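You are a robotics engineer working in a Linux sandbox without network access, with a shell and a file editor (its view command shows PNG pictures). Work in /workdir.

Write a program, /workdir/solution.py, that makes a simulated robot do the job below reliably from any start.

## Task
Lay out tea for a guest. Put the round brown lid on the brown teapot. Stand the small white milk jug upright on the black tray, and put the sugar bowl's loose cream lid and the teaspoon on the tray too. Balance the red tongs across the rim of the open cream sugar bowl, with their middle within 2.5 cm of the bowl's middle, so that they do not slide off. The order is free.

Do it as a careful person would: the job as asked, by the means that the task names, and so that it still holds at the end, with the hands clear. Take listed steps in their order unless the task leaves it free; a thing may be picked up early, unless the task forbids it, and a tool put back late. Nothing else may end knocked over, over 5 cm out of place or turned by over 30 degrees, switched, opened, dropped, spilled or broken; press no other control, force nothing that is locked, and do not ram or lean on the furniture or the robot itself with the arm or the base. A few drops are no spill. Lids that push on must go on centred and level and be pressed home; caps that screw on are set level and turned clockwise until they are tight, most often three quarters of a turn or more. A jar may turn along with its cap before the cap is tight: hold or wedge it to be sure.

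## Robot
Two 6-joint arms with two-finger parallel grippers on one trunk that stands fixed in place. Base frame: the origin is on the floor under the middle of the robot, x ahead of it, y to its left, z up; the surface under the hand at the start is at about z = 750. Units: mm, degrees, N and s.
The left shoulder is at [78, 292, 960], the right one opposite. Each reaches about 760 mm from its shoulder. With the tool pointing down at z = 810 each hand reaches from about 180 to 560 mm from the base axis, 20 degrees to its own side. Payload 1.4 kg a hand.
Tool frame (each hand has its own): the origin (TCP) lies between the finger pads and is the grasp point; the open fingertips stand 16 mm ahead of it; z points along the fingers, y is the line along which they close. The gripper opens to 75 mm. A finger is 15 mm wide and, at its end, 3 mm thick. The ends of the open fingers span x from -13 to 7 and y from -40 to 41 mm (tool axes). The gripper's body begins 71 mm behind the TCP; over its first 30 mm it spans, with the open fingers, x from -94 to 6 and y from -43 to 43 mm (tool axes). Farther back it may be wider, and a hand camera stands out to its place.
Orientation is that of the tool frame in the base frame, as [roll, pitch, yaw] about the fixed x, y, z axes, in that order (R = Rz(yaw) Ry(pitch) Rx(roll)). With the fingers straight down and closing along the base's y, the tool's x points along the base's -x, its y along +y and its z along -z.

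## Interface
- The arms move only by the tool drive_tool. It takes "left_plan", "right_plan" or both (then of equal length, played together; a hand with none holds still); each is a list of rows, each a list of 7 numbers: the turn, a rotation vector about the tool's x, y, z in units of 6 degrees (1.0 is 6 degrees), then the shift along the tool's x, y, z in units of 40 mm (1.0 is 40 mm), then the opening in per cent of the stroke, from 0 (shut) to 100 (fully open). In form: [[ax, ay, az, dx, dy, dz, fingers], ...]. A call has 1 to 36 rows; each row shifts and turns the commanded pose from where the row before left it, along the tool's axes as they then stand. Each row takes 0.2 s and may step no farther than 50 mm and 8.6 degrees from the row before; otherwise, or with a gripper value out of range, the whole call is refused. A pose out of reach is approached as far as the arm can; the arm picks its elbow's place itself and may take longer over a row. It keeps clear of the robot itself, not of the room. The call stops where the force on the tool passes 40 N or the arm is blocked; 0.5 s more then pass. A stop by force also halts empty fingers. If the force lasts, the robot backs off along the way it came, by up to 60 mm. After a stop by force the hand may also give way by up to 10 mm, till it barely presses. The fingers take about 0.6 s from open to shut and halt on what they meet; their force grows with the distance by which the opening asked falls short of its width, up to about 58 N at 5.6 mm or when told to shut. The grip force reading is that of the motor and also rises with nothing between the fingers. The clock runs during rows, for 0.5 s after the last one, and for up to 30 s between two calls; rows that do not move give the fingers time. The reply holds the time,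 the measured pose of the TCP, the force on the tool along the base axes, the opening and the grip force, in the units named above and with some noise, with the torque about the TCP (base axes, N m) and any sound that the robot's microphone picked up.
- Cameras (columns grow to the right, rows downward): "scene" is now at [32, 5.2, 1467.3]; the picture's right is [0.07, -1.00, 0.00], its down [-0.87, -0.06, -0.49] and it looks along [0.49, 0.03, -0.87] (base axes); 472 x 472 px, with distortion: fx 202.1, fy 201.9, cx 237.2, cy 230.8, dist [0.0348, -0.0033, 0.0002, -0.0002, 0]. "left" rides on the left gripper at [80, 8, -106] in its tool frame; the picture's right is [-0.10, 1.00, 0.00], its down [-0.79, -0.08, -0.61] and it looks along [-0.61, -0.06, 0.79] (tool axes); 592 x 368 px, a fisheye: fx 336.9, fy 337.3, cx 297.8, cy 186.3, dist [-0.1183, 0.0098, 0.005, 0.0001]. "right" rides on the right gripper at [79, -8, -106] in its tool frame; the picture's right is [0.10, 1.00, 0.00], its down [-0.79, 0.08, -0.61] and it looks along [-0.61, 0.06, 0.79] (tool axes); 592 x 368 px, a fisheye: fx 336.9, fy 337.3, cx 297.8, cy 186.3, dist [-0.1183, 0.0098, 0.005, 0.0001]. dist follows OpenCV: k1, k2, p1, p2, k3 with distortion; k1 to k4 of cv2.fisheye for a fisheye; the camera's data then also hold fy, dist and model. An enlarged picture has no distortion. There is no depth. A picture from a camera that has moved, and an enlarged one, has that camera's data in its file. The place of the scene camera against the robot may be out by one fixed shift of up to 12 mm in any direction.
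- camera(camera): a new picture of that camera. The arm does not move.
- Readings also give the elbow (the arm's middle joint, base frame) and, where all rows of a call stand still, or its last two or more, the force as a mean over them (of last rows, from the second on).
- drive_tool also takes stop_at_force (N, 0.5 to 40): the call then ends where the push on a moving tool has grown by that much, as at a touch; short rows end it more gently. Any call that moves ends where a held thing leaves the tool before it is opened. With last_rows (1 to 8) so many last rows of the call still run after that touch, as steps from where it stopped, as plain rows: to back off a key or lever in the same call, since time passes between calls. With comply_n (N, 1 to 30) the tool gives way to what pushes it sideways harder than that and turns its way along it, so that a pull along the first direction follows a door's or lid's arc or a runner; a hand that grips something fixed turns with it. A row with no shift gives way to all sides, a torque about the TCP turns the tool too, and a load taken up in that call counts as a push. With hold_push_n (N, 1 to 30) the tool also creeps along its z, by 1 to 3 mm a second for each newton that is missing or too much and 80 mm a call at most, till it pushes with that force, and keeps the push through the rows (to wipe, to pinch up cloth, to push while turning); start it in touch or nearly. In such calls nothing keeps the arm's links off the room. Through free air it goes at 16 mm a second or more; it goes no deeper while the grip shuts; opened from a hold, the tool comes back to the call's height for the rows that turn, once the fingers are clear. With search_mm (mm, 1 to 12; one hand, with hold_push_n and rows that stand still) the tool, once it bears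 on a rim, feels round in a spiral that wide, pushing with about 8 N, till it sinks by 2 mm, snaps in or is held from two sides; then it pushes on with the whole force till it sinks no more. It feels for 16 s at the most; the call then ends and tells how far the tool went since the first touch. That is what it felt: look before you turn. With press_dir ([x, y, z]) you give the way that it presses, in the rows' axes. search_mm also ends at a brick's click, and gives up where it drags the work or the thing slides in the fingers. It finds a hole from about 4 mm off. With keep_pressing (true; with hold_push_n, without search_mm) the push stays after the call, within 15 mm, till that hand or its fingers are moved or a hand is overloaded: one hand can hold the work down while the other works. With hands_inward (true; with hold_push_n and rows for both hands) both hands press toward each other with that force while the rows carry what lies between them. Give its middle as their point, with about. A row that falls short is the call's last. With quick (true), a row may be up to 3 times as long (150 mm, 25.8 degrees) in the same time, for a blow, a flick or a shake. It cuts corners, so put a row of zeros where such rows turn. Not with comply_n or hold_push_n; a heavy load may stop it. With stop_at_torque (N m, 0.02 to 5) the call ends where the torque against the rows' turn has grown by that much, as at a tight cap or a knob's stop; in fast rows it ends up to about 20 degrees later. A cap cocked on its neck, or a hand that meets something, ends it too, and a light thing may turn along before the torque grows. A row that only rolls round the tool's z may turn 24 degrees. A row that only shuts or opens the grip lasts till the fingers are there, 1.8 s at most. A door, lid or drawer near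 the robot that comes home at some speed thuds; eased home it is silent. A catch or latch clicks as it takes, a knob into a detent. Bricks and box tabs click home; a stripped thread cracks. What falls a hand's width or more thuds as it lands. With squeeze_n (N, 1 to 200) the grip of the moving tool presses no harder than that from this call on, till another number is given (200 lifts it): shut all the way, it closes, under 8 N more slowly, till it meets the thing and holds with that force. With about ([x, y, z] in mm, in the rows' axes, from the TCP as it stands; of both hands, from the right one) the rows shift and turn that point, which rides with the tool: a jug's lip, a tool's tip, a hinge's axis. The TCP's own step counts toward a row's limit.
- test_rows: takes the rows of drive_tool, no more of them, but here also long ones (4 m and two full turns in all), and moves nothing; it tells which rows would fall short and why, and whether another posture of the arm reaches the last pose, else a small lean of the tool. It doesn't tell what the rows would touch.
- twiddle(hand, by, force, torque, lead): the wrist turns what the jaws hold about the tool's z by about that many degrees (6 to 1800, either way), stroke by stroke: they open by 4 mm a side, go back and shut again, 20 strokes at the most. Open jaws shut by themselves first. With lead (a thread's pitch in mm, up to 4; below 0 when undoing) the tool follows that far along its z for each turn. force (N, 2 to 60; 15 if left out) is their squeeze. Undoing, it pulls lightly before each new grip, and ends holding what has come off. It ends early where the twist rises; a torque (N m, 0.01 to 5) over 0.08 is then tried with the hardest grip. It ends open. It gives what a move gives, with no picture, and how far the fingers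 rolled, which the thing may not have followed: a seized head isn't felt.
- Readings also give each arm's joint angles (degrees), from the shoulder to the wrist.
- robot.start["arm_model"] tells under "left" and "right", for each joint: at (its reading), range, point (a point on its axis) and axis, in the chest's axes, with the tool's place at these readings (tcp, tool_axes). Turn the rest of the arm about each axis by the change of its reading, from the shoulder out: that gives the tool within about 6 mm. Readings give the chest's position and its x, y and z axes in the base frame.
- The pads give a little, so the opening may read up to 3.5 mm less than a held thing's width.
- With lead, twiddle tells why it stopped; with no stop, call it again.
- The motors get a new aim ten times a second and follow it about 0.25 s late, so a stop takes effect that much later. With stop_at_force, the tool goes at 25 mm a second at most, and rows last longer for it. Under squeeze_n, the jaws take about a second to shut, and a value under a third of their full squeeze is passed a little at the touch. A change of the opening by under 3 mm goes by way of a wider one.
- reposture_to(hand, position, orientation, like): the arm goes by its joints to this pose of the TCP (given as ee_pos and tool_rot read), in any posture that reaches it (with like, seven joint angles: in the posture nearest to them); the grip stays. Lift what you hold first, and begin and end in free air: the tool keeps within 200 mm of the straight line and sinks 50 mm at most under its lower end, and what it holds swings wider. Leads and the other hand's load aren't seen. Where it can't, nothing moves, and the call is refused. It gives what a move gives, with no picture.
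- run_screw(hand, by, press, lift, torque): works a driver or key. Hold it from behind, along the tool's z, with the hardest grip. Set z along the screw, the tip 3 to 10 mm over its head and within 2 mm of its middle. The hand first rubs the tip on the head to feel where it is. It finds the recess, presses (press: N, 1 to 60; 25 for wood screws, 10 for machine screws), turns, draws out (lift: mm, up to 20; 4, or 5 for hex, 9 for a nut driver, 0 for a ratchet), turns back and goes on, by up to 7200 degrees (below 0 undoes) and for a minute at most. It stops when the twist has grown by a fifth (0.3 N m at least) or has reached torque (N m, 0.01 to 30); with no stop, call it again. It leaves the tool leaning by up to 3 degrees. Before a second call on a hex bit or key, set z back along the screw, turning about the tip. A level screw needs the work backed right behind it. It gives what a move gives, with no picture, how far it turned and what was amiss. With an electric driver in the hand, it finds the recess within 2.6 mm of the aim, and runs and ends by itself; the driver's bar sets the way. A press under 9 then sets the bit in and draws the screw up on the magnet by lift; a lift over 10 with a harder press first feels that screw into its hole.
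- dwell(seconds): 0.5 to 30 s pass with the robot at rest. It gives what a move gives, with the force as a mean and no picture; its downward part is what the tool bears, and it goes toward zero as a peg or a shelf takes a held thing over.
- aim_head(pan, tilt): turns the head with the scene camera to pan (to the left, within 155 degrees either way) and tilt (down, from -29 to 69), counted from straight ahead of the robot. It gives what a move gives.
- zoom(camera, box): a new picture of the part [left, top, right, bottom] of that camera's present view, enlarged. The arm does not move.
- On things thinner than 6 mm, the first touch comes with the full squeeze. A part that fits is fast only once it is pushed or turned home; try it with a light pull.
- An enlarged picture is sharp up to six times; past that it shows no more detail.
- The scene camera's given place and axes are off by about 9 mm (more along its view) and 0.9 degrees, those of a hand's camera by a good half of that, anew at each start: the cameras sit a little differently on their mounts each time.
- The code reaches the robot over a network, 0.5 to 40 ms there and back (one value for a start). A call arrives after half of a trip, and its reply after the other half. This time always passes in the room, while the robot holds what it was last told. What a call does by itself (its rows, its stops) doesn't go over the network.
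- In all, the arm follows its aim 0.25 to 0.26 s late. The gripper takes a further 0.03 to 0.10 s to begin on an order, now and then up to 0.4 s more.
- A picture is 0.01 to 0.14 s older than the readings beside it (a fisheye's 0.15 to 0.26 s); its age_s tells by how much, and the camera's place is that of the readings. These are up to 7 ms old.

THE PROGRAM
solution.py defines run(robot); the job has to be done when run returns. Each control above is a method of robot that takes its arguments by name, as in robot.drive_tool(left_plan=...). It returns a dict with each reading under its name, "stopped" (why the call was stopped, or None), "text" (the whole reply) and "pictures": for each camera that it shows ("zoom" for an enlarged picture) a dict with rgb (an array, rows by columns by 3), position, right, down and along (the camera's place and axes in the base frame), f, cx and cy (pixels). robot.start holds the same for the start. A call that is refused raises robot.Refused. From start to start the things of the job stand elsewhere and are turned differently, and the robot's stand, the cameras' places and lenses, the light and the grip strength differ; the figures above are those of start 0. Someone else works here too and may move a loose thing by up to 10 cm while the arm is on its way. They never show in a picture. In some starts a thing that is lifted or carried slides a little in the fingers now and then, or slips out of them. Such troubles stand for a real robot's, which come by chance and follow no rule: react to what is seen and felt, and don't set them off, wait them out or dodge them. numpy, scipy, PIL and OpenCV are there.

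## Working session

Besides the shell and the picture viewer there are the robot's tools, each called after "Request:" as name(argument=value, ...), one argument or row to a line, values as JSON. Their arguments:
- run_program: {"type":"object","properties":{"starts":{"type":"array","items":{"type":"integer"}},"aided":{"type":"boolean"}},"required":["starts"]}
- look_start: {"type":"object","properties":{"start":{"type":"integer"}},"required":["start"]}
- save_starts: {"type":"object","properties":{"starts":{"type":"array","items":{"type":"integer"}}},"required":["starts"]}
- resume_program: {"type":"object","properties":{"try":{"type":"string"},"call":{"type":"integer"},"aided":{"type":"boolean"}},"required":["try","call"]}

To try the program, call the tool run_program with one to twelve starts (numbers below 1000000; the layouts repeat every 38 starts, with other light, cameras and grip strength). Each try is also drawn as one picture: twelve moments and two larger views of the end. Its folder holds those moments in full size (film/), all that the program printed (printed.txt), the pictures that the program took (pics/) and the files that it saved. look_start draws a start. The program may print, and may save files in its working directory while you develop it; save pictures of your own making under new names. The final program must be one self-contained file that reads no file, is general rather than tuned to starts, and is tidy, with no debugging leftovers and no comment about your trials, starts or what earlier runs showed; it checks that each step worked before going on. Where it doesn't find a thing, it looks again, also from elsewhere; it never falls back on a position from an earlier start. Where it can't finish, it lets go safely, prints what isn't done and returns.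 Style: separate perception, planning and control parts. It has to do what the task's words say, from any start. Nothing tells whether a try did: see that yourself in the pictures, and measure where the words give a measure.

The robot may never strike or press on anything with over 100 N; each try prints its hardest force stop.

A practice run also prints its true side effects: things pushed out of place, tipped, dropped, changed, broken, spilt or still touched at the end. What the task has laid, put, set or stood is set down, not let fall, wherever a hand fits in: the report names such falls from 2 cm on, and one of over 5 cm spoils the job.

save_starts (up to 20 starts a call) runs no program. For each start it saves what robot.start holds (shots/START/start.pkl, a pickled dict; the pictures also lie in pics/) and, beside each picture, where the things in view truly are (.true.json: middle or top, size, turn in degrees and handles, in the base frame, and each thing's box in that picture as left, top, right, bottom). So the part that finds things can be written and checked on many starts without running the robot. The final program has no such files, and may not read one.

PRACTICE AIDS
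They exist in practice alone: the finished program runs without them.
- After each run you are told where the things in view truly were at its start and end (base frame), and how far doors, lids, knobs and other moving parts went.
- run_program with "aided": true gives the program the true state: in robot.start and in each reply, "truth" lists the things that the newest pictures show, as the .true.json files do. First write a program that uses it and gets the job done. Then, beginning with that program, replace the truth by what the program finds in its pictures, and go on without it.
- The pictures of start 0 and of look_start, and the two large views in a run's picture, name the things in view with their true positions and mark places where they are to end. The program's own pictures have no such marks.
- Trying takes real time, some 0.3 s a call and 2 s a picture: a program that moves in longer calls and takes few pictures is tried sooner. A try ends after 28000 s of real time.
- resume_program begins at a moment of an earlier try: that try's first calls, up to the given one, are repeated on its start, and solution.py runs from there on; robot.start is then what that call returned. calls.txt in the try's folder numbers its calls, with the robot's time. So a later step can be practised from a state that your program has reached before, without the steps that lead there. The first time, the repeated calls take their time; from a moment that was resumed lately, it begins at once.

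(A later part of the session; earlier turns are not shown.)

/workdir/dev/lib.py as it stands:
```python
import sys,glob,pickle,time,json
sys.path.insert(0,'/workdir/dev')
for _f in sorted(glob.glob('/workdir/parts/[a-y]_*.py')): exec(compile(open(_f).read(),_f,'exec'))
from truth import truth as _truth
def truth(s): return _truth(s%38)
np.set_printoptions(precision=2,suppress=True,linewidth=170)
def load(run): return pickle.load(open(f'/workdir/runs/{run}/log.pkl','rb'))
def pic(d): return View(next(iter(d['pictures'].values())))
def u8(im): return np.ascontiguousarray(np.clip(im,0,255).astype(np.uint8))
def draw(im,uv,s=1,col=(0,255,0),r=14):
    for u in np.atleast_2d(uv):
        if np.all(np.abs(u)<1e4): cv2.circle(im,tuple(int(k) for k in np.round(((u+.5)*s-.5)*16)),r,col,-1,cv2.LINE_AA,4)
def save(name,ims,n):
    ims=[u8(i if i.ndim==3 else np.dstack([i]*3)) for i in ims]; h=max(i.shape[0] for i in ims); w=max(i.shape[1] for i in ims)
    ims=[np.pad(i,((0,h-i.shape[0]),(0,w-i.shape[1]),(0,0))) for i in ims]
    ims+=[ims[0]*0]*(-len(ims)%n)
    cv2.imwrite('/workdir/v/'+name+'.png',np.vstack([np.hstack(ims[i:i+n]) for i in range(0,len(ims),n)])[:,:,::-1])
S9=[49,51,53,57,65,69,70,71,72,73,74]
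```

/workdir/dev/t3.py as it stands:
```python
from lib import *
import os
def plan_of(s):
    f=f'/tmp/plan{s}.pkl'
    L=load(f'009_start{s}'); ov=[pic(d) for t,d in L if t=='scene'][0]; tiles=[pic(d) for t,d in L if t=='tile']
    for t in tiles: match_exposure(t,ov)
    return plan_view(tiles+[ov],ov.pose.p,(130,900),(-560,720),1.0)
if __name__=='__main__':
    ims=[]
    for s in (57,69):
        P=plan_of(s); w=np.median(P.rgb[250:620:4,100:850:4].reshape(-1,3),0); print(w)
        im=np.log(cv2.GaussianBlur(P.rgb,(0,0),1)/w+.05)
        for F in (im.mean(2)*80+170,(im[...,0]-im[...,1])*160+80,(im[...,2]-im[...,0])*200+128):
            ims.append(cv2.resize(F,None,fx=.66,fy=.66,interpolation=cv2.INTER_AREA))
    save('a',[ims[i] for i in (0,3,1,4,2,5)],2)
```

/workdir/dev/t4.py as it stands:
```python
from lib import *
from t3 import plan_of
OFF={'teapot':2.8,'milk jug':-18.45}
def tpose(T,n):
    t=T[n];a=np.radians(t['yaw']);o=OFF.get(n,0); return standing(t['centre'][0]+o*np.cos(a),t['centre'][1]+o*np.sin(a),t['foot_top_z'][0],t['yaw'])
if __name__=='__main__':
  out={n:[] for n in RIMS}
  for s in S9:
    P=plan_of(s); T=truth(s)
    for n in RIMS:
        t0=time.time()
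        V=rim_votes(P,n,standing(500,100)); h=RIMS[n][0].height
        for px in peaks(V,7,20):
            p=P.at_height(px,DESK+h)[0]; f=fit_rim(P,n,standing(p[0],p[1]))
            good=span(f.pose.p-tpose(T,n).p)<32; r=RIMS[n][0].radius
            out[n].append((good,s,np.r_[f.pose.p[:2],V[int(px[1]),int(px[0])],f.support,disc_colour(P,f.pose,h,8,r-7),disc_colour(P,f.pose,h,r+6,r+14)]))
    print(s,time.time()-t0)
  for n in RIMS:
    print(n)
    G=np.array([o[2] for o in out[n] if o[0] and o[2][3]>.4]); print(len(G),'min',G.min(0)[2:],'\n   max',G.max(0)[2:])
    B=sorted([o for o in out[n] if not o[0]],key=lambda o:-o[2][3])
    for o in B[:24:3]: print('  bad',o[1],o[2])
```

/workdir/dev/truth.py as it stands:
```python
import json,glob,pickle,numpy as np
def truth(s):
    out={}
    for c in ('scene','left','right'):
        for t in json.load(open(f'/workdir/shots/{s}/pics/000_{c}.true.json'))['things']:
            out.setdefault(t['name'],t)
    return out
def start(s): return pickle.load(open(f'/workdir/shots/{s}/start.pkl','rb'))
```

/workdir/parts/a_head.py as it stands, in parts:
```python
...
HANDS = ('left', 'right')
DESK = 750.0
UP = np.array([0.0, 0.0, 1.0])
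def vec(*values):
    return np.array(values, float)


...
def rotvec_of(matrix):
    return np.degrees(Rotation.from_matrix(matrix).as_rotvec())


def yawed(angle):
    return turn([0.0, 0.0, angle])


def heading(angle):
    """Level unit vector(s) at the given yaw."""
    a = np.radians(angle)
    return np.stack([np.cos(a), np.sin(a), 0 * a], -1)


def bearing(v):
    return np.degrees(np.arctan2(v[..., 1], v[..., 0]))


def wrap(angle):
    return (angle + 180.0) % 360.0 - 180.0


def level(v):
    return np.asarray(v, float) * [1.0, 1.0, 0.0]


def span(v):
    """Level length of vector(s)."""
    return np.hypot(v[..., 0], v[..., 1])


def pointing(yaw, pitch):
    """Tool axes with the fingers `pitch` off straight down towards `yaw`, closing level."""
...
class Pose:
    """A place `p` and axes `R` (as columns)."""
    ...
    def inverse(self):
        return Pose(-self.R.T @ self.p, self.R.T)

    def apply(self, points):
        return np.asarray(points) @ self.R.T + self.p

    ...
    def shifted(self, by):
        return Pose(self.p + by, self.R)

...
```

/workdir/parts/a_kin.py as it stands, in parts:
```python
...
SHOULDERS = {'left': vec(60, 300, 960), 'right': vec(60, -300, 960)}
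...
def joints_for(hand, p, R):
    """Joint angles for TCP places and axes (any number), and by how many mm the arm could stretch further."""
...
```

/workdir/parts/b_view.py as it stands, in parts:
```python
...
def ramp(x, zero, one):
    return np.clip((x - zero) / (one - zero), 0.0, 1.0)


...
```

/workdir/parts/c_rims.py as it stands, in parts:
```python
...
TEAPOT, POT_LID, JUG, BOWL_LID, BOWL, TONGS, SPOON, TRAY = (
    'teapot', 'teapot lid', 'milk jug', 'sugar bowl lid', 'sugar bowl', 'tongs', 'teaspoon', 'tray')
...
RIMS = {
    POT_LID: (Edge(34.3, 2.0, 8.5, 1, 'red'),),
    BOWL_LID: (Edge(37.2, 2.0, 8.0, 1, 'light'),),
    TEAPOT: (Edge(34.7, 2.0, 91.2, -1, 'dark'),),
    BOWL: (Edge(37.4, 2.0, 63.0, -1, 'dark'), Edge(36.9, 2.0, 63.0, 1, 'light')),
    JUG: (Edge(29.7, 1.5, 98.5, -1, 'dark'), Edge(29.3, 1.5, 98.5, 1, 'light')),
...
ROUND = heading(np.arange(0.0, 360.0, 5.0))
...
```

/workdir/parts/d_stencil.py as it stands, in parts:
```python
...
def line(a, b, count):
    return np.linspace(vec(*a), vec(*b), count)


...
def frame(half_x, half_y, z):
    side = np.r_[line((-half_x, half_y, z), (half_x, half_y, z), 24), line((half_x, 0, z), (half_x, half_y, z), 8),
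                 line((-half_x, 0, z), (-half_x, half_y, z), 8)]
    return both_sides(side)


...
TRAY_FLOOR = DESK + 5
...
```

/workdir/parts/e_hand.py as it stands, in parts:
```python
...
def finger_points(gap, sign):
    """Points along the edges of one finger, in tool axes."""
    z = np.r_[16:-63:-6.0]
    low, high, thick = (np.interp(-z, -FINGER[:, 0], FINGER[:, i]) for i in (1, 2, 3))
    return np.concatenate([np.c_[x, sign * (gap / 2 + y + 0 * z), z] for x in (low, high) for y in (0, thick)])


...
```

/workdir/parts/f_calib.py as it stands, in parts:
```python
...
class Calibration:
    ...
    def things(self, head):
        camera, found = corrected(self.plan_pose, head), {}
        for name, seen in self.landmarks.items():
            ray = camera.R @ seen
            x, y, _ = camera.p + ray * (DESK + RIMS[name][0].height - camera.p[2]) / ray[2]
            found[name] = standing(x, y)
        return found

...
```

```bash
cd /workdir; cat runs/010_start19/dbg.txt | sed 's/  */ /g; s/ None$//' | cut -d' ' -f3- | cut -c1-260
```

```text
go dcmd [ 0. 39.87 73.13 31.99 0. -0. ] moved [-0.15 39.3 73.44 32.86 0.3 0.29] err [-0.15 -0.58 0.31 0.87 0.3 0.29] [-4.2 -0.8 1.8] F [-11.5, -0.6, -1.6]
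j0 dcmd [ 2. -0. 0. -0. -0. 0.] moved [ 1.98 0.07 -0.09 -0.38 0.04 -0.23] err [-0.17 -0.51 0.22 0.49 0.34 0.06] [-2.4 -0.7 2.4] F [-2.8, -0.4, 0.6]
j0 dcmd [ 0.25 0. -0. 0. 0. -0. ] moved [ 0.25 0.19 -0.16 -0.03 -0.17 0.04] err [-0.18 -0.32 0.06 0.46 0.17 0.1 ] [-1.7 -1.3 1.7] F [-10.6, -0.5, -1.7]
j0 dcmd [ 0.25 -0. 0. -0. 0. 0. ] moved [ 0.26 -0.05 -0.05 0.1 -0.04 -0.05] err [-0.16 -0.37 0.01 0.56 0.14 0.05] [-1.8 -1.3 2.3] F [-4.5, -0.9, -2.1]
j0 dcmd [-0.25 0. -0. 0. -0. 0. ] moved [-0.04 0.03 -0. -0.03 -0.04 -0.05] err [ 0.05 -0.34 0.01 0.53 0.1 -0. ] [-1.8 0.7 2.1] F [-5.1, -0.8, -1.8]
j0 dcmd [-0.25 -0. 0. -0. -0. 0. ] moved [-0.19 0.01 -0.01 0.01 0.05 0.07] err [ 0.11 -0.33 -0.01 0.54 0.15 0.07] [-1.8 1.4 2.1] F [-1.4, 0.4, -0.4]
j0 dcmd [-0.25 0. -0. 0. -0. -0. ] moved [-0.05 -0.03 0.05 -0.02 -0.09 -0.13] err [ 0.31 -0.36 0.05 0.52 0.06 -0.05] [-1.9 3.1 2.1] F [-2.1, 0.4, -1.3]
j0 dcmd [-0.25 -0. 0. -0. 0. -0. ] moved [-0.2 -0.06 0.1 -0.14 0. 0. ] err [ 0.36 -0.43 0.15 0.38 0.07 -0.05] [-1.8 3.6 2.3] F [-3.0, 0.5, -0.8]
j0 dcmd [-0.5 0. 0. 0. -0. -0. ] moved [-0.57 0.13 -0.25 0.23 -0.02 -0.02] err [ 0.29 -0.3 -0.11 0.61 0.05 -0.07] [-1.6 2.9 2.3] F [-2.6, 0.5, 1.1]
j0 dcmd [-0.5 0. 0. 0. -0. 0. ] moved [-0.58 -0.08 0.22 -0.24 0.05 0.07] err [ 0.2 -0.38 0.12 0.37 0.1 -0. ] [-1.6 2.2 2.1] F [-1.1, 0.6, 2.1]
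j0 dcmd [-0.5 0. -0. 0. 0. 0. ] moved [-0.48 0.08 -0.17 0.19 -0.11 -0.02] err [ 0.23 -0.3 -0.06 0.56 -0.02 -0.02] [-1.6 2.1 2.1] F [-2.3, 0.1, 0.9]
j0 dcmd [-2. 0. -0. 0. 0. -0.] moved [-1.93 -0.06 0.1 -0.14 -0.1 -0.14] err [ 0.3 -0.36 0.04 0.42 -0.11 -0.16] [-1.4 2.6 2.3] F [-2.5, 0.9, 0.0]
j0 dcmd [ 2. -0. 0. -0. -0. 0.] moved [ 1.56 -0.01 0.02 -0.01 0.08 0.12] err [-0.14 -0.38 0.06 0.42 -0.03 -0.05] [-1.5 -1.4 2.3] F [2.3, -1.5, 1.7]
wait dcmd [0. 0. 0. 0. 0. 0.] moved [ 0.02 0.01 0.03 -0.04 -0.01 -0.02] err [-0.12 -0.37 0.09 0.38 -0.05 -0.07] [-1.5 -1.2 2.1] F [-1.1, 0.7, 0.6]
j1 dcmd [ 0. 2. 0. 0. -0. -0.] moved [ 0.17 1.8 0.02 -0.22 -0.08 0.03] err [ 0.05 -0.57 0.11 0.16 -0.13 -0.04] [-0.4 0.1 4.2] F [-1.2, -0.8, 1.4]
j1 dcmd [ 0. 0.25 -0. 0. -0. 0. ] moved [-0.05 0.07 -0.13 0.16 0.13 0.04] err [ 0. -0.75 -0.02 0.32 0. 0. ] [-0.1 0. 6.4] F [-0.3, 0.2, 1.0]
j1 dcmd [ 0. 0.25 -0. 0. -0. 0. ] moved [ 0.03 0.31 0.02 -0.33 -0.12 -0.03] err [ 0.03 -0.69 -0. -0.01 -0.12 -0.03] [1. 0. 6.2] F [-7.0, -1.2, -0.5]
j1 dcmd [ 0. -0.25 0. 0. 0. 0. ] moved [-0.19 0. -0. 0. 0.09 -0.01] err [-0.16 -0.43 -0. -0.01 -0.02 -0.04] [ 0.7 -1.5 4. ] F [-4.5, 0.8, 0.2]
j1 dcmd [ 0. -0.25 0. 0. 0. 0. ] moved [ 0.13 0.02 -0.04 0.02 0.04 0.06] err [-0.02 -0.16 -0.05 0.01 0.01 0.02] [ 0.4 -0.2 1.7] F [-2.3, -0.3, 0.0]
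j1 dcmd [ 0. -0.25 0. 0. 0. 0. ] moved [-0.02 -0.07 0.13 -0.05 -0.04 -0.06] err [-0.05 0.02 0.08 -0.05 -0.03 -0.04] [-0.2 -0.5 -0.5] F [0.0, 0.3, -0.1]
j1 dcmd [ 0. -0.25 0. -0. 0. 0. ] moved [ 0.01 -0.04 0.01 0.13 0.05 0.07] err [-0.04 0.23 0.09 0.09 0.02 0.03] [-1.1 -0.3 -2.7] F [-1.3, -0.1, -1.1]
j1 dcmd [ 0. -0.5 0. -0. 0. 0. ] moved [-0.01 -0.16 0.2 -0.14 -0.05 -0.07] err [-0.05 0.56 0.29 -0.05 -0.03 -0.04] [-1.9 -0.5 -6.7] F [10.5, -0.2, 0.5]
j1 dcmd [ 0. -0.5 0. 0. 0. 0. ] moved [ 0.04 -0.01 -0.04 0.06 -0.02 -0.03] err [-0.01 1.05 0.24 0.01 -0.05 -0.07] [ -2.5 -0.2 -11. ] F [0.5, -0.1, -2.1]
j1 dcmd [ 0. -0.5 -0. 0. 0. 0. ] moved [ 0.01 -0.35 -0.06 0.01 0.05 0.07] err [ 0. 1.2 0.18 0.02 0. -0. ] [ -2.3 0. -12. ] F [0.4, 0.2, -1.5]
j1 dcmd [ 0. -2. 0. -0. 0. 0.] moved [-0.09 -2.44 0.02 -0.18 -0. -0. ] err [-0.09 0.76 0.2 -0.16 -0. -0. ] [-0.9 -0.9 -7.9] F [4.5, 1.5, -1.4]
j1 dcmd [ 0. 2. 0. -0. -0. 0.] moved [ 0.15 0.25 -0.09 -0.16 -0.13 -0.04] err [ 0.06 -0.99 0.11 -0.32 -0.13 -0.05] [1.7 0.2 8.9] F [-0.2, -0.1, 2.3]
wait dcmd [0. 0. 0. 0. 0. 0.] moved [ 0. -0.04 0.13 -0.09 -0. -0. ] err [ 0.06 -1.03 0.24 -0.41 -0.13 -0.05] [1.5 0.2 8.6] F [-0.5, 0.2, 2.0]
j2 dcmd [ 0. -0. 2. -0. -0. 0.] moved [-0.03 0.99 0.88 0.62 0.12 0.03] err [ 0.02 -0.03 -0.87 0.21 -0.01 -0.02] [3.4 0.2 5.2] F [3.7, 0.1, 1.4]
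j2 dcmd [ 0. 0. 0.25 0. -0. 0. ] moved [-0.04 -0.02 0.84 -0.11 0.02 0.03] err [-0.01 -0.06 -0.29 0.1 0.01 0.01] [ 1.1 -0.1 2.1] F [2.5, -1.1, 2.0]
j2 dcmd [ 0. -0. 0.25 0. -0. 0. ] moved [ 0.02 -0.01 0.19 -0.08 -0.01 -0.02] err [ 0.01 -0.07 -0.34 0.01 -0.01 -0.01] [1.7 0.1 2.6] F [1.5, -0.8, 1.2]
j2 dcmd [ 0. 0. -0.25 0. 0. 0. ] moved [-0.02 0.11 -0.24 0.23 0.01 0.02] err [-0.01 0.04 -0.33 0.25 0.01 0.01] [ 0.6 -0.1 1.3] F [-3.3, 0.0, -0.2]
j2 dcmd [ 0. 0. -0.25 0. 0. 0. ] moved [ 0.05 -0.07 0.13 -0.16 -0.03 -0.04] err [ 0.04 -0.03 0.05 0.09 -0.02 -0.03] [-0.5 0.3 -0.1] F [-2.2, -0.4, -0.2]
j2 dcmd [ 0. -0. -0.25 0. 0. 0. ] moved [ 0.02 -0.04 -0.15 -0.21 -0.01 -0.02] err [ 0.06 -0.07 0.14 -0.12 -0.03 -0.05] [-0.1 0.5 -0. ] F [3.7, 0.1, 0.3]
j2 dcmd [ 0. -0. -0.25 0. 0. 0. ] moved [-0.05 0.01 0.03 -0.04 0.03 0.04] err [ 0.01 -0.06 0.42 -0.16 -0.01 -0.01] [-1.3 0.1 -1.7] F [-1.8, 1.2, -0.6]
j2 dcmd [ 0. 0. -0.5 -0. 0. 0. ] moved [-0. 0.08 -0.22 0.03 -0. 0. ] err [ 0.01 0.02 0.71 -0.13 -0.01 -0.01] [-2.9 0.1 -4.2] F [-4.4, 1.1, -1.1]
j2 dcmd [ 0. 0. -0.5 0. 0. 0. ] moved [ 0.01 0.01 -0.37 -0.04 -0.01 -0.01] err [ 0.02 0.03 0.84 -0.17 -0.01 -0.02] [-3.3 0.2 -5. ] F [-2.6, -0.1, -2.0]
j2 dcmd [ 0. -0. -0.5 -0. 0. 0. ] moved [-0.07 0.02 -0.76 0.24 -0.02 -0.02] err [-0.05 0.05 0.58 0.07 -0.03 -0.04] [-3. -0.5 -4.1] F [2.5, 0.3, 0.8]
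j2 dcmd [ 0. -0. -2. -0. 0. 0.] moved [ 0.05 0.12 -1.51 -0.22 -0.03 -0.04] err [ 0. 0.17 1.07 -0.14 -0.06 -0.08] [-4.4 -0.1 -8. ] F [-7.8, -0.3, -2.2]
j2 dcmd [ 0. -0. 2. -0. -0. 0.] moved [ 0.06 -0.16 1.12 -0.05 -0.07 0.03] err [ 0.06 0.01 0.19 -0.2 -0.13 -0.05] [-0.1 0.2 -0.9] F [5.3, -0.4, 1.0]
wait dcmd [0. 0. 0. 0. 0. 0.] moved [ 0.01 -0.04 0.13 -0.09 -0.01 -0.01] err [ 0.07 -0.03 0.32 -0.29 -0.14 -0.06] [-0.3 0.3 -1.2] F [2.9, -0.2, 1.0]
j3 dcmd [ 0. 0. 0. 4. -0. 0.] moved [0. 0.09 0. 3.71 0.05 0.08] err [ 0.07 0.06 0.32 -0.58 -0.09 0.02] [ 0.7 0.4 -1.5] F [-3.0, -0.8, -0.9]
j3 dcmd [ 0. 0. -0. 0.5 -0. 0. ] moved [-0.07 0.05 -0.09 0.54 -0.01 -0.02] err [-0. 0.11 0.23 -0.54 -0.1 0. ] [ 0.9 -0.3 -1.5] F [-5.2, -0.4, -0.4]
j3 dcmd [ 0. 0. 0. 0.5 -0. 0. ] moved [ 0. -0.09 0.18 0.31 0.1 -0. ] err [ 0. 0.01 0.42 -0.73 0. -0. ] [ 0.9 0. -1.5] F [-5.7, -0.8, -1.5]
j3 dcmd [ 0. 0. 0. -0.5 0. 0. ] moved [ 0.05 0.02 -0.06 0.04 -0.12 -0.04] err [ 0.05 0.03 0.36 -0.19 -0.12 -0.04] [-1. 0.1 -2.1] F [-4.7, -0.5, -0.5]
j3 dcmd [ 0. 0. -0. -0.5 0. 0. ] moved [-0.05 0.07 -0.13 -0.04 0.12 0.04] err [ 0. 0.11 0.22 0.27 0. -0. ] [-2.3 0. -2.6] F [-4.8, 0.3, -1.1]
j3 dcmd [ 0. -0. 0. -0.5 0. 0. ] moved [ 0.02 -0.05 0.07 -0.61 -0.01 -0.02] err [ 0.02 0.05 0.29 0.16 -0.01 -0.02] [-2.1 0.2 -2.4] F [0.4, -0.4, 0.6]
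j3 dcmd [ 0. -0. 0. -0.5 0. 0. ] moved [-0.02 -0.05 0.06 -0.5 0.01 0.02] err [ 0. -0. 0.35 0.15 -0. -0. ] [-2.2 0. -2.3] F [-0.1, -0.1, 0.4]
j3 dcmd [ 0. 0. 0. -1. 0. 0.] moved [-0.05 0.02 -0.09 -0.84 -0.03 -0.04] err [-0.05 0.02 0.26 0.31 -0.03 -0.04] [-2.5 -0.5 -2.3] F [-0.7, -0.1, -1.2]
j3 dcmd [ 0. -0. 0. -1. 0. 0.] moved [-0.02 0.05 -0.03 -1.02 0.01 0.02] err [-0.07 0.07 0.23 0.29 -0.02 -0.02] [-2.3 -0.7 -2.6] F [-3.4, 0.6, -1.3]
j3 dcmd [ 0. 0. -0. -1. 0. 0.] moved [ 0.17 -0.1 -0.12 -0.98 0.02 0.03] err [ 0.1 -0.02 0.11 0.32 0. 0. ] [-1.7 0.9 -1. ] F [4.5, 0.8, 2.3]
j3 dcmd [ 0. 0. -0. -4. 0. 0.] moved [-0.16 0.11 -0.2 -3.71 -0.02 -0.03] err [-0.07 0.09 -0.09 0.61 -0.02 -0.02] [-1.9 -0.7 -1.4] F [5.0, 0.2, 0.6]
j3 dcmd [ 0. -0. 0. 4. -0. 0.] moved [ 0.17 0. 0.25 2.85 -0.08 0.02] err [ 0.11 0.09 0.16 -0.55 -0.1 -0. ] [ 1.3 0.7 -0.8] F [-6.2, -0.4, -2.3]
wait dcmd [0. 0. 0. 0. 0. 0.] moved [-0.05 0.01 -0.08 0.17 -0.03 -0.04] err [ 0.06 0.1 0.08 -0.38 -0.13 -0.05] [ 1. 0.2 -0.7] F [-0.5, 0.5, -0.5]
go dcmd [-30.47 -15.48 19.28 16.2 0.12 0.45] moved [-30.62 -14.98 19.9 15.17 0.1 0.3 ] err [-0.09 0.6 0.7 -1.4 -0.15 -0.2 ] [ 0.9 -1.6 -6.7] F [6.1, -2.6, 0.1]
go dcmd [ 0. 8.57 11.56 -20.13 0. 0. ] moved [ -0.22 7.25 11.46 -19.21 0.09 0.31] err [-0.31 -0.72 0.61 -0.49 -0.07 0.11] [-1.2 -2.1 2.4] F [2.5, -1.3, 1.8]
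time_s: 54.3
98.6, 799.7]
15.3, 149.9]
0.1, 0.3]
-0.07, -0.04]


98.6 799.7]
touch dcmd [-0.2 -0.27 0.57 -0.6 -0.17 0.09] moved [ 0.12 0.44 -0.04 -0.11 -0.11 -0.01] err [0. 0. 0. 0. 0. 0.] [0. 0. 0.] F [-1.0, 0.1, 0.3] stopped in row 2 (left hand): the force on the tool changed by as much as was asked; the commanded pose now lies on th
wait dcmd [0. 0. 0. 0. 0. 0.] moved [ 0.05 0.03 -0.26 0.84 0.08 -0.05] err [ 0.05 0.03 -0.26 0.84 0.08 -0.05] [-1.3 1.5 0.6] F [0.5, 0.2, 0.6]
up dcmd [ 0.2 -5.7 -6.44 12.44 0.17 -0.09] moved [ 0.22 -5.6 -5.95 12.14 0.07 -0.11] err [ 0.08 0.13 0.23 0.54 -0.03 -0.07] [-3.1 2.4 -2. ] F [-4.0, 2.6, -1.7]
go dcmd [ 0. 5.97 5.87 -11.84 0. 0. ] moved [ -0.16 5.08 4.9 -10.88 0.05 0.15] err [-0.09 -0.77 -0.74 1.51 0.02 0.08] [ 0.2 -0.8 7.5] F [-0.5, -0.2, 1.4]
time_s: 60.8
98.2, 762.8]
15.1, 150.0]
-0.9, 0.0]
0.01, 0.02]


98.2 762.8]
touch dcmd [-0.02 5.22 1.35 -6.67 -0.09 0.02] moved [ 0.06 5.99 2.09 -8.18 -0.12 -0.06] err [0. 0. 0. 0. 0. 0.] [0. 0. 0.] F [0.9, -0.9, 0.0] stopped in row 15 (left hand): the force on the tool changed by as much as was asked; the commanded pose now lies on t
wait dcmd [0. 0. 0. 0. 0. 0.] moved [-0.01 0.01 -0.02 0.01 0. 0.01] err [-0.01 0.01 -0.02 0.01 0. 0.01] [ 0. -0.1 0. ] F [-0.9, 0.1, 0.3]
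up dcmd [ 0.02 -11.19 -7.22 18.51 0.09 -0.02] moved [ 0.12 -10.59 -6.41 17.51 0.06 -0.12] err [ 0.09 0.61 0.79 -0.99 -0.03 -0.09] [-1. 1.3 -7.1] F [-1.1, 0.4, -2.7]
go dcmd [ 0. 5.97 5.87 -11.84 0. 0. ] moved [ -0.01 4.81 4.86 -10.58 -0.09 0.01] err [ 0.08 -0.55 -0.22 0.27 -0.12 -0.08] [ 1.7 -0.7 4.4] F [0.9, 0.5, 2.0]
time_s: 67.4
97.7, 762.6]
15.4, 150.0]
-0.3, -0.1]
0.03, 0.01]


97.7 762.6]
touch dcmd [-0.21 5.02 1.8 -7.22 0.16 0.2 ] moved [-0.28 5.57 2.02 -7.49 0.27 0.27] err [0. 0. 0. 0. 0. 0.] [0. 0. 0.] F [0.5, -0.3, -0.1] stopped in row 15 (left hand): the force on the tool changed by as much as was asked; the commanded pose now lies on the 
wait dcmd [0. 0. 0. 0. 0. 0.] moved [0. 0. 0. 0. 0. 0.] err [0. 0. 0. 0. 0. 0.] [0. 0. 0.] F [0.7, 0.2, 1.5]
up dcmd [ 0.21 -10.99 -7.67 19.07 -0.16 -0.2 ] moved [ 0.16 -11.1 -6.13 17.73 -0.07 -0.25] err [-0.05 -0.1 1.54 -1.34 0.09 -0.05] [-2.8 1.6 -5.7] F [0.6, 0.5, -1.9]
go dcmd [ 0. 6.57 6.22 -12.79 0. 0. ] moved [ -0.14 5.78 5.07 -12.05 0.05 0.13] err [-0.19 -0.89 0.39 -0.6 0.13 0.08] [ 1.6 -2.1 4.5] F [0.3, -0.5, 2.4]
792.0 [401.1 98.3 796. ] [-1.8, 2.5, 1.3] [0.02, -0.01, 0.0]
789.0 [402.3 98.3 793.9] [0.1, 0.6, 1.2] [0.05, 0.03, -0.02]
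786.0 [402.7 98.2 791.5] [-1.2, 0.6, 1.9] [0.04, 0.05, 0.0]
783.0 [402.7 98.3 788. ] [-0.4, 0.4, 3.3] [0.06, 0.08, -0.01]
780.0 [402.8 98.5 784.3] [0.1, 0.4, 1.6] [0.02, 0.09, 0.01]
777.0 [403.1 98.8 781.2] [1.5, -2.0, 0.8] [0.02, 0.05, 0.07]
774.0 [402.7 98.3 779. ] [0.2, -0.8, 1.9] [0.06, 0.02, 0.0]
771.0 [403.1 98.7 776.2] [0.1, 0.9, 1.9] [0.05, 0.05, 0.0]
768.0 [402.7 98.1 772.3] [0.0, 0.4, 2.2] [0.05, 0.07, 0.0]
765.0 [402.5 98.5 769.4] [-0.3, -0.9, 1.8] [0.03, 0.04, 0.03]
762.0 [402.7 98.5 767.5] [-0.5, -0.3, 1.7] [0.04, 0.04, 0.07]
759.0 [402.8 98.7 763.5] [1.6, -0.7, 1.1] [0.06, 0.09, 0.06]
756.0 [402.6 98.8 761.9] [-0.6, 0.3, 2.6] [0.05, 0.01, 0.04]
753.0 [402.6 98.8 761.9] [-1.3, 0.0, 4.1] [0.08, -0.01, -0.01]
```

```bash
cd /workdir/dev; python3 -c "
from lib import *
L=load('010_start19')
for i,(t,d) in enumerate(L):
    if d.get('stopped'): print(i,d['stopped'],'|',d['left_ee_pos'],d['left_wrist_force'],d['time_s']-L[i-1][1]['time_s'])
print(L[-1][1]['text'])
print([round(L[i][1]['time_s']-L[i-1][1]['time_s'],2) for i in range(5,15)])
"; ls -la --time-style=full-iso /workdir/runs/010_start19 | head; ls -la --time-style=full-iso /workdir/solution.py
```

```text
57 stopped in row 2 (left hand): the force on the tool changed by as much as was asked; the commanded pose now lies on the row's line, as far along as the tool got | [398.6, 98.6, 799.7] [-1.0, 0.1, 0.3] 0.8999999999999986
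61 stopped in row 15 (left hand): the force on the tool changed by as much as was asked; the commanded pose now lies on the row's line, as far along as the tool got | [402.2, 98.2, 762.8] [0.9, -0.9, 0.0] 3.5
65 stopped in row 15 (left hand): the force on the tool changed by as much as was asked; the commanded pose now lies on the row's line, as far along as the tool got | [401.7, 97.7, 762.6] [0.5, -0.3, -0.1] 3.6000000000000085
time_s: 80.5
left_ee_pos: [402.6, 98.8, 761.9]
left_tool_rot: [179.9, 16.1, 150.1]
left_wrist_force: [-1.3, 0.0, 4.1]
left_torque: [0.08, -0.01, -0.01]
left_finger_gap: 74.9
left_gripper_force: 0.0
left_joint angles: [30.5, 37.7, 0.0, 106.6, 19.7, 90.2, 0.5]
left_elbow: [216.0, 208.2, 1169.0]
right_ee_pos: [219.0, -481.0, 999.8]
right_tool_rot: [-179.6, 0.4, 134.7]
right_wrist_force: [-0.5, 0.9, -0.2]
right_torque: [0.01, -0.02, -0.01]
right_finger_gap: 74.9
right_gripper_force: 0.0
right_joint angles: [-48.0, 2.5, 0.0, 97.5, 79.6, 90.4, -2.7]
right_elbow: [81.1, -322.7, 1223.9]
left joints allow a turn about the tool's z of: [120.0, -120.0]
chest position: [-0.2, -0.0, 960.2]
chest axes: [[1.0, 0.0, 0.0001], [0.0, 1.0, 0.0], [-0.0001, 0.0, 1.0]]
head pan, tilt: [5.6, 63.1]
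[0.7, 0.7, 0.7, 0.7, 0.8, 0.7, 0.7, 0.7, 0.7, 0.7]
total 3332
drwxr-xr-x  4 agent agent    4096 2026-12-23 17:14:49.966029503 +0000 .
drwxr-xr-x 24 agent agent    4096 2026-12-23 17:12:37.638023922 +0000 ..
-rw-r--r--  1 agent agent    1670 1970-01-01 00:00:00.000000000 +0000 calls.txt
-rw-r--r--  1 agent agent   13873 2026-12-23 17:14:37.494028977 +0000 dbg.txt
drwxr-xr-x  2 agent agent    4096 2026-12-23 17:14:49.798029496 +0000 film
-rw-r--r--  1 agent agent  950007 1970-01-01 00:00:00.000000000 +0000 film.png
-rw-r--r--  1 agent agent 2377653 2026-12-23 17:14:37.510028978 +0000 log.pkl
drwxr-xr-x  2 agent agent    4096 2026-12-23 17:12:38.205789443 +0000 pics
-rw-r--r--  1 agent agent       0 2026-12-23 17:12:38.186614309 +0000 printed.txt
-rw-r--r-- 1 agent agent 41247 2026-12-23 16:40:39.340328224 +0000 /workdir/solution.py
```

```bash
cd /workdir; cat > parts/g_plan.py <<'EOF'


# ======================================================================================
# Planning
# ======================================================================================

def post(radius, top):
    return (0, 0, 0, 0, radius, top)


# Each thing as upright solids: the ends (x, y) of a stroke, its radius and its top, in the thing's frame.
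SHAPES = {
    TEAPOT: [post(59, 68), post(49, 85), post(38, 94), (55, 0, 98, 0, 8, 89), (-55, 0, -101, 0, 11, 95)],
    POT_LID: [post(36.5, 12), post(26, 19), post(10, 40)],
    BOWL_LID: [post(39.5, 12), post(26, 16), post(10, 36)],
    JUG: [post(37.5, 55), post(33, 72), post(31, 100), (36, 0, 71, 0, 7, 89), (-28, 0, -33, 0, 7, 100)],
    BOWL: [post(44.5, 50), post(40, 65)],
    TONGS: [(-86, 0, 77, 22, 8, 30), (-86, 0, 77, -22, 8, 30)],
    SPOON: [(-66, 0, 25, 0, 5, 13), (38, 0, 56, 0, 14, 14)],
    TRAY: [(-158, y, 158, y, 3, 22) for y in (-109, 109)] + [(x, -109, x, 109, 3, 22) for x in (-158, 158)],
}
ROBOT_BASE = np.array([(65, -460, 65, 460, 100, 905)], float)
PAD = vec(0, 0, 10)
HOVER = 45.0
JOINT_RANGE = np.array([(-110, 110), (-88, 118), (14, 175), (-88, 88), (-88, 88), (-118, 118)], float)


@dataclass(frozen=True)
class Grip:
    """How to take a thing: the point between the pads, the opening to come with, and the width when held."""
    point: tuple
    gap: float
    held: tuple
    best_pitch: float
    across: bool = False


GRIPS = {
    POT_LID: Grip((0, 0, 33), 50, (12, 22), 32),
    BOWL_LID: Grip((0, 0, 30), 50, (12, 22), 25),
    JUG: Grip((0, 0, 78), 75, (52, 68), 25),
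    SPOON: Grip((-4, 0, 8), 36, (1, 9), 10, across=True),
    TONGS: Grip((-12, 0, 14), 58, (8, 42), 10, across=True),
}


def solids_of(name, pose, parts=slice(None)):
    shape = np.array(SHAPES[name], float)[parts]
    ends = [pose.apply(np.c_[shape[:, i:i + 2], 0 * shape[:, 0]])[:, :2] for i in (0, 2)]
    return np.c_[ends[0], ends[1], shape[:, 4], shape[:, 5] + pose.p[2]]


def obstacles(things, *left_out):
    return np.concatenate([ROBOT_BASE] + [solids_of(name, pose) for name, pose in things.items() if name not in left_out])


def beside_and_above(points, solids):
    """Level distance and height of points (..., n, 3) from each solid, as two (..., n, solids) arrays."""
    points, solids = points.astype(np.float32)[..., None], solids.astype(np.float32)
    x, y = points[..., 0, :] - solids[:, 0], points[..., 1, :] - solids[:, 1]
    dx, dy = solids[:, 2] - solids[:, 0], solids[:, 3] - solids[:, 1]
    share = np.clip((x * dx + y * dy) / (dx * dx + dy * dy + 1e-6), 0, 1)
    return np.sqrt((x - share * dx) ** 2 + (y - share * dy) ** 2) - solids[:, 4], points[..., 2, :] - solids[:, 5]


def clearance(points, solids):
    return np.maximum(*beside_and_above(points, solids)).min((-1, -2))


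def block(xs, ys, zs):
    return np.stack(np.meshgrid(xs, ys, zs), -1).reshape(-1, 3).astype(float)


def hand_points(gap):
    """Points on the fingers, the gripper's body and its camera, in tool axes."""
    fingers = np.r_[finger_points(gap, -1)[::2], finger_points(gap, 1)[::2]]
    return np.r_[fingers, block(np.linspace(-94, 6, 5), np.linspace(-45, 45, 5), [-70]),
                 block([-94, -44, 6], [-45, 45], [-100]), block([-76, -12], [-32, 32], [-135, -170]),
                 block([70, 88, 106], [-22, 0, 22], [-92, -128]), block([25, 48], [-15, 15], [-104])]


def underside(name):
    """Points round the lower outline of a thing, in its own frame."""
    points = []
    for x0, y0, x1, y1, radius, _ in SHAPES[name]:
        stroke = line((x0, y0, 0), (x1, y1, 0), 1 + int(np.hypot(x1 - x0, y1 - y0) / 18))
        points.append((stroke[:, None] + radius * ROUND[::6 if len(stroke) == 1 else 18]).reshape(-1, 3))
    return np.concatenate(points)


def placed(points, p, R):
    return np.einsum('...ij,nj->...ni', R, points) + p[..., None, :]


def strain(hand, p, R):
    """A cost that grows as poses near the limits of the arm, and is infinite beyond them."""
    joints, spare = joints_for(hand, p, R)
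    margin = np.minimum(joints - JOINT_RANGE[:, 0], JOINT_RANGE[:, 1] - joints).min(-1)
    cost = 3 * ramp(spare, 22, 4) + 3 * ramp(margin, 18, 6) + (joints[..., 4] / 45) ** 2 + (joints[..., 5] / 90) ** 2
    return np.where((spare > 4) & (margin > 6), cost, np.inf)


def crowding(gaps):
    return np.where(gaps > 3, 12 * ramp(gaps, 24, 3) ** 2, np.inf)


def pose_costs(hand, p, R, body, solids):
    """The cost of coming straight down to each pose with the given points riding on the tool."""
    costs = np.maximum(strain(hand, p, R), strain(hand, p + HOVER * UP, R))
    able = np.isfinite(costs)
    costs[able] += crowding(clearance(placed(body, p[able], R[able]), solids))
    return costs


def grasps(name, things):
    """All ways to take a thing as (cost, hand, tool pose), cheapest first."""
    grip, pose, found = GRIPS[name], things[name], []
    point, own_yaw = pose.apply(grip.point), bearing(pose.R[:, 0])
    for hand in HANDS:
        outward = bearing(point - SHOULDERS[hand])
        yaws = own_yaw + vec(0, 180) if grip.across else outward + np.arange(-90, 91, 10.0)
        yaws, pitches = (a.ravel() for a in np.meshgrid(yaws, np.arange(-25 if grip.across else 10, 66, 5.0)))
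        R = pointing(yaws, pitches)
        p = point - R @ PAD
        body = hand_points(grip.gap)
        costs = pose_costs(hand, p, R, body, obstacles(things, name)) + ((pitches - grip.best_pitch) / 20) ** 2
        costs += crowding(placed(body[body[:, 2] < -30], p, R)[..., 2].min(-1) - DESK)
        if name == JUG:
            closed = placed(hand_points(grip.held[1]), p, R)
            costs += crowding(clearance(closed, solids_of(JUG, pose, slice(3, 5))) + 2) / 2
            costs += np.where(np.abs(np.sin(np.radians(yaws - own_yaw))) < 0.8, 0, np.inf)
        found += [(costs[i], hand, Pose(p[i], R[i])) for i in np.flatnonzero(np.isfinite(costs))]
    return sorted(found, key=lambda item: item[0])


POT_LID_SEAT = 87.5
TONGS_SEAT = vec(8, 0, -59)
TRAY_PLACES = {JUG: vec(45, 45, 0), BOWL_LID: vec(0, -45, 0), SPOON: vec(-55, 20, 0)}


def seats(name, things):
    """Where a thing may end: (places, the point of the thing that goes there, costs, what it may touch)."""
    if name == POT_LID:
        return things[TEAPOT].p[None] + POT_LID_SEAT * UP, np.zeros(3), np.zeros(1), TEAPOT
    if name == TONGS:
        return things[BOWL].p[None], TONGS_SEAT * [-1, 1, 1], np.zeros(1), BOWL
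    tray = things[TRAY]
    places = tray.apply(block(np.arange(-120, 121, 20), np.arange(-72, 73, 18), [TRAY_FLOOR - DESK]))
    return places, np.zeros(3), (span(places - tray.p - TRAY_PLACES[name]) / 90) ** 2, None


def placings(name, hand, held, things):
    """Ways to set down a thing that sits at `held` in the tool's axes, as (cost, tool pose), cheapest first."""
    places, point, costs, support = seats(name, things)
    upright = held.R.T
    own_yaw = bearing(upright[:, 1]) - 90
    swings = np.arange(-90, 91, 10.0 if support else 22.5)
    yaws = bearing(places - SHOULDERS[hand])[:, None] + swings - own_yaw
    turns = Rotation.from_euler('z', yaws.reshape(-1, 1), degrees=True).as_matrix()
    R = turns @ upright
    p = np.repeat(places, len(swings), 0) - R @ held.apply(point)
    costs = np.repeat(costs, len(swings)) + np.maximum(strain(hand, p, R), strain(hand, p + HOVER * UP, R))
    order = np.argsort(costs)[:min(200, np.isfinite(costs).sum())]
    p, R, costs = p[order], R[order], costs[order]
    solids, body = obstacles(things, name, support), hand_points(GRIPS[name].gap)
    costs += crowding(clearance(placed(np.r_[body, held.apply(underside(name))], p, R), solids))
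    if support:
        costs += crowding(clearance(placed(body[body[:, 2] < -15], p, R), solids_of(support, things[support])))
    return [(costs[i], Pose(p[i], R[i])) for i in np.argsort(costs) if np.isfinite(costs[i])]


def sweep(hand, start, goal, bulge, count):
    """Poses from start to goal round the shoulder, bulging outward by so many mm; the wrist stays unwound."""
    ends = []
    for pose in (start, goal):
        arm, yaw = pose.p - SHOULDERS[hand], bearing(pose.R[:, 1]) - 90
        ends.append(np.r_[bearing(arm), span(arm), pose.p[2], wrap(yaw - bearing(arm))])
    share = np.linspace(0, 1, count)
    angle, radius, z, yaw = (ends[0] + share[:, None] * (ends[1] - ends[0])).T
    p = level(SHOULDERS[hand]) + (radius + bulge * np.sin(np.pi * share))[:, None] * heading(angle) + z[:, None] * UP
    first, last = (yawed(-end[0] - end[3]) @ pose.R for end, pose in zip(ends, (start, goal)))
    tilts = Rotation.from_rotvec(share[:, None] * rotvec_of(last @ first.T), degrees=True).as_matrix() @ first
    return p, Rotation.from_euler('z', (angle + yaw)[:, None], degrees=True).as_matrix() @ tilts


def route(hand, start, goal, body, solids, margin):
    """The lowest way between two poses that keeps `margin` above everything: (cost, poses), or None."""
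    best = None
    for bulge in (0, -50, 50, -110, -180):
        p, R = sweep(hand, start, goal, bulge, 25)
        beside, above = beside_and_above(placed(body, p, R), solids)
        leeway = np.minimum(span(p - start.p), span(p - goal.p))[:, None, None] / 2 + 4
        lift = np.where(beside < np.minimum(margin, leeway), margin - above, 0).max((1, 2)).clip(0)
        run = np.r_[0, np.cumsum(span(np.diff(p, axis=0)) + 2)]
        lift = (lift - np.maximum(np.abs(run - run[:, None]) - 15, 0)).max(1)
        p = p + lift[:, None] * UP
        cost = (run[-1] + np.trapezoid(lift, run) / 15) / 250
        if np.isfinite(strain(hand, p, R)).all() and (best is None or cost < best[0]):
            best = cost, [Pose(*pose) for pose in zip(p, R)] + [goal]
    return best


@dataclass
class Plan:
    cost: float
    name: str
    hand: str
    grasp: Pose
    release: Pose


LIFT = 28.0


def carry_route(name, hand, start, release, held, things):
    body = np.r_[hand_points(GRIPS[name].held[1]), held.apply(underside(name))]
    return route(hand, start, release.shifted(LIFT * UP), body, obstacles(things, name), 20)


def plan_move(name, things):
    """The cheapest way to take one thing and set it down where it belongs, or None."""
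    best, tried = None, set()
    for cost, hand, grasp in grasps(name, things):
        kind = hand, round(grasp.R[2, 2], 3), round(grasp.R[2, 0], 3)
        if best and cost + 1.5 > best.cost:
            break
        if kind in tried and name not in (JUG, SPOON, TONGS):
            continue
        tried.add(kind)
        held = grasp.inverse() @ things[name]
        for more, release in placings(name, hand, held, things)[:3]:
            if best and cost + more > best.cost:
                break
            way = carry_route(name, hand, grasp.shifted(LIFT * UP), release, held, things)
            if way:
                if not best or cost + more + way[0] < best.cost:
                    best = Plan(cost + more + way[0], name, hand, grasp, release)
                break
    return best
EOF
cd dev; cat > t11.py <<'EOF'
from lib import *
from t4 import tpose
def true_things(s):
    T=truth(s); th={n:tpose(T,n) for n in RIMS}; th[SPOON]=tpose(T,SPOON); th[TRAY]=tpose(T,'leather tray'); t=tpose(T,TONGS); th[TONGS]=Pose(t.apply([0,-8,0]),t.R); return th
def desc(P):
    g=P.grasp; return '%s%.0f/%.0f %.1f'%(P.hand[0],np.degrees(np.arcsin(-g.R[2,0])),wrap(bearing(g.R[:,1])-90-bearing(g.p-SHOULDERS[P.hand])),P.cost)
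if __name__=='__main__':
  for s in range(38):
    th=true_things(s); o=[]; t0=time.time(); todo=[POT_LID,BOWL_LID,SPOON,JUG,TONGS]
    while todo:
        best=None
        for n in todo:
            P=plan_move(n,th)
            if P and (best is None or P.cost<best.cost-3): best=P
            if best and best.cost<8: break
        if not best: o.append('FAIL '+str(todo)); break
        n=best.name; th[n]=best.release@best.grasp.inverse()@th[n]; todo.remove(n); o.append({POT_LID:'P',BOWL_LID:'B',SPOON:'S',JUG:'J',TONGS:'T'}[n]+':'+desc(best))
    print(s,' | '.join(o),'%.0fs'%(time.time()-t0),flush=True)
EOF
time python3 t11.py
```

```text
0 P:l35/50 3.9 | S:r10/-29 1.6 | J:r30/20 3.7 | T:l5/66 1.9 | B:l50/0 11.7 1s
1 P:l35/0 1.7 | B:l35/0 3.8 | S:r10/79 4.4 | J:r35/-30 5.2 | T:l5/-89 2.5 2s
2 P:l30/0 2.0 | B:l35/-10 3.9 | S:r5/-73 4.3 | J:r25/0 5.9 | T:l5/86 2.2 3s
3 P:l45/-41 3.2 | B:l40/30 4.2 | S:l30/24 5.7 | J:r25/0 5.9 | T:l5/78 2.0 4s
4 P:l30/0 1.7 | B:l30/0 4.4 | S:l25/26 4.3 | J:r35/-40 5.9 | T:l10/63 2.8 3s
5 P:l45/0 2.1 | S:r10/-1 2.1 | J:r25/30 3.4 | B:l40/0 6.1 | T:l10/66 2.2 2s
6 P:l30/0 1.9 | B:l45/0 7.4 | J:r45/-10 5.3 | T:l5/-92 2.6 | S:r-20/-112 17.0 3s
7 P:l30/0 1.8 | B:l35/0 3.3 | S:r-5/-49 7.6 | T:l5/-83 2.4 | J:r55/30 10.9 3s
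8 P:l30/-20 1.8 | B:l35/0 4.3 | S:r5/-66 4.7 | J:r30/-50 6.3 | T:l10/62 2.9 2s
9 P:l30/0 1.9 | B:l30/-20 3.7 | S:r-15/-77 7.6 | J:r20/-50 5.6 | T:l5/83 2.2 3s
10 P:l30/0 2.1 | B:l40/0 3.1 | S:r10/51 2.8 | J:r25/50 4.7 | T:l15/61 2.6 2s
11 P:l30/0 2.3 | B:l40/-40 5.2 | T:l5/92 2.2 | S:r-20/-111 8.0 | J:r30/-10 7.4 10s
12 P:l50/51 6.3 | S:r10/-79 2.8 | J:r25/-20 3.4 | T:l5/-105 2.8 | B:r50/0 13.1 3s
13 P:l35/0 1.6 | B:l40/0 6.1 | S:r10/45 3.8 | J:l50/0 6.0 | T:l5/84 2.4 1s
14 P:l40/0 1.8 | B:l30/-30 3.4 | S:l20/27 3.8 | J:l55/20 6.6 | T:l0/-106 3.0 3s
15 P:l40/0 1.9 | B:r40/0 2.9 | S:r5/-35 2.2 | J:l50/-20 6.4 | T:l10/66 2.2 1s
16 P:l45/40 3.3 | B:l40/0 2.8 | S:r10/-62 2.4 | T:l10/78 3.4 | J:r55/-20 11.3 2s
17 P:l45/0 2.8 | B:l40/-40 5.4 | S:l30/40 6.4 | J:r40/-40 6.5 | T:l5/81 2.1 2s
18 P:l40/-20 1.9 | B:l40/0 3.6 | S:r10/23 2.7 | J:l50/-40 6.6 | T:l10/69 2.8 1s
19 P:l30/0 1.8 | B:l20/0 3.8 | J:r40/-20 4.4 | T:l5/73 2.6 | FAIL ['teaspoon'] 4s
20 P:l35/-10 2.0 | B:l35/20 3.0 | S:r-10/-34 4.4 | J:l45/30 5.2 | T:l10/54 2.1 2s
21 P:l35/0 1.7 | B:l45/0 7.6 | S:r-5/-52 5.0 | J:r20/-30 4.8 | T:l5/80 2.3 2s
22 P:l35/-10 1.8 | B:l35/0 4.8 | S:r10/-45 4.4 | J:r20/-30 4.6 | T:l5/79 2.4 2s
23 P:l35/0 2.1 | B:l35/0 3.7 | S:r10/58 4.4 | J:r25/0 5.9 | T:l5/89 2.3 3s
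24 P:l30/-20 2.1 | B:l30/0 3.0 | S:r-5/-43 4.2 | J:r20/-40 4.9 | T:l5/-104 2.7 3s
25 P:l35/0 1.8 | S:r10/-5 2.3 | J:r25/-20 3.5 | T:l5/-86 2.8 | B:r50/0 10.7 2s
26 P:l50/0 3.7 | B:l35/0 3.2 | S:l25/49 3.2 | J:l55/10 7.2 | T:l10/74 3.0 2s
27 P:l35/0 2.4 | B:l35/-20 3.3 | S:l30/-46 6.8 | J:r25/-10 2.4 | T:l5/88 2.5 1s
28 P:l30/0 2.1 | B:l45/0 8.0 | S:r15/37 2.6 | T:l15/71 2.4 | J:l40/-10 21.4 3s
29 P:l30/0 2.0 | B:l35/-10 3.4 | S:l30/16 4.9 | J:r40/-10 6.5 | T:l5/57 3.3 3s
30 P:l30/-10 1.9 | B:l35/0 4.3 | S:r10/57 3.7 | J:r20/-30 4.8 | T:l5/73 2.2 3s
31 P:l35/0 1.4 | B:r40/30 4.0 | S:l30/-72 6.6 | J:r25/-20 4.1 | T:l5/66 2.9 2s
32 P:l30/0 1.8 | B:l35/0 3.0 | S:r0/15 4.7 | J:r25/-10 3.8 | T:l10/66 3.4 2s
33 S:r5/-16 2.6 | J:r45/-20 4.7 | T:l10/-89 2.4 | P:l55/0 13.3 | B:l50/-10 15.4 2s
34 P:l35/0 1.7 | S:r10/7 2.1 | J:r30/0 3.5 | T:l5/-82 2.5 | FAIL ['sugar bowl lid'] 2s
35 P:l30/0 1.7 | B:l25/0 5.4 | S:r10/1 4.0 | J:r30/20 4.6 | T:l5/58 3.6 2s
36 P:l30/-40 3.0 | B:l40/0 7.8 | S:l30/-33 4.4 | T:l10/65 2.0 | J:r60/10 11.4 2s
37 P:l30/0 1.7 | B:l35/-20 2.9 | S:r5/-33 2.3 | J:l40/30 4.5 | T:l5/80 2.4 2s
real	1m39.720s
user	1m8.649s
sys	0m17.725s
```

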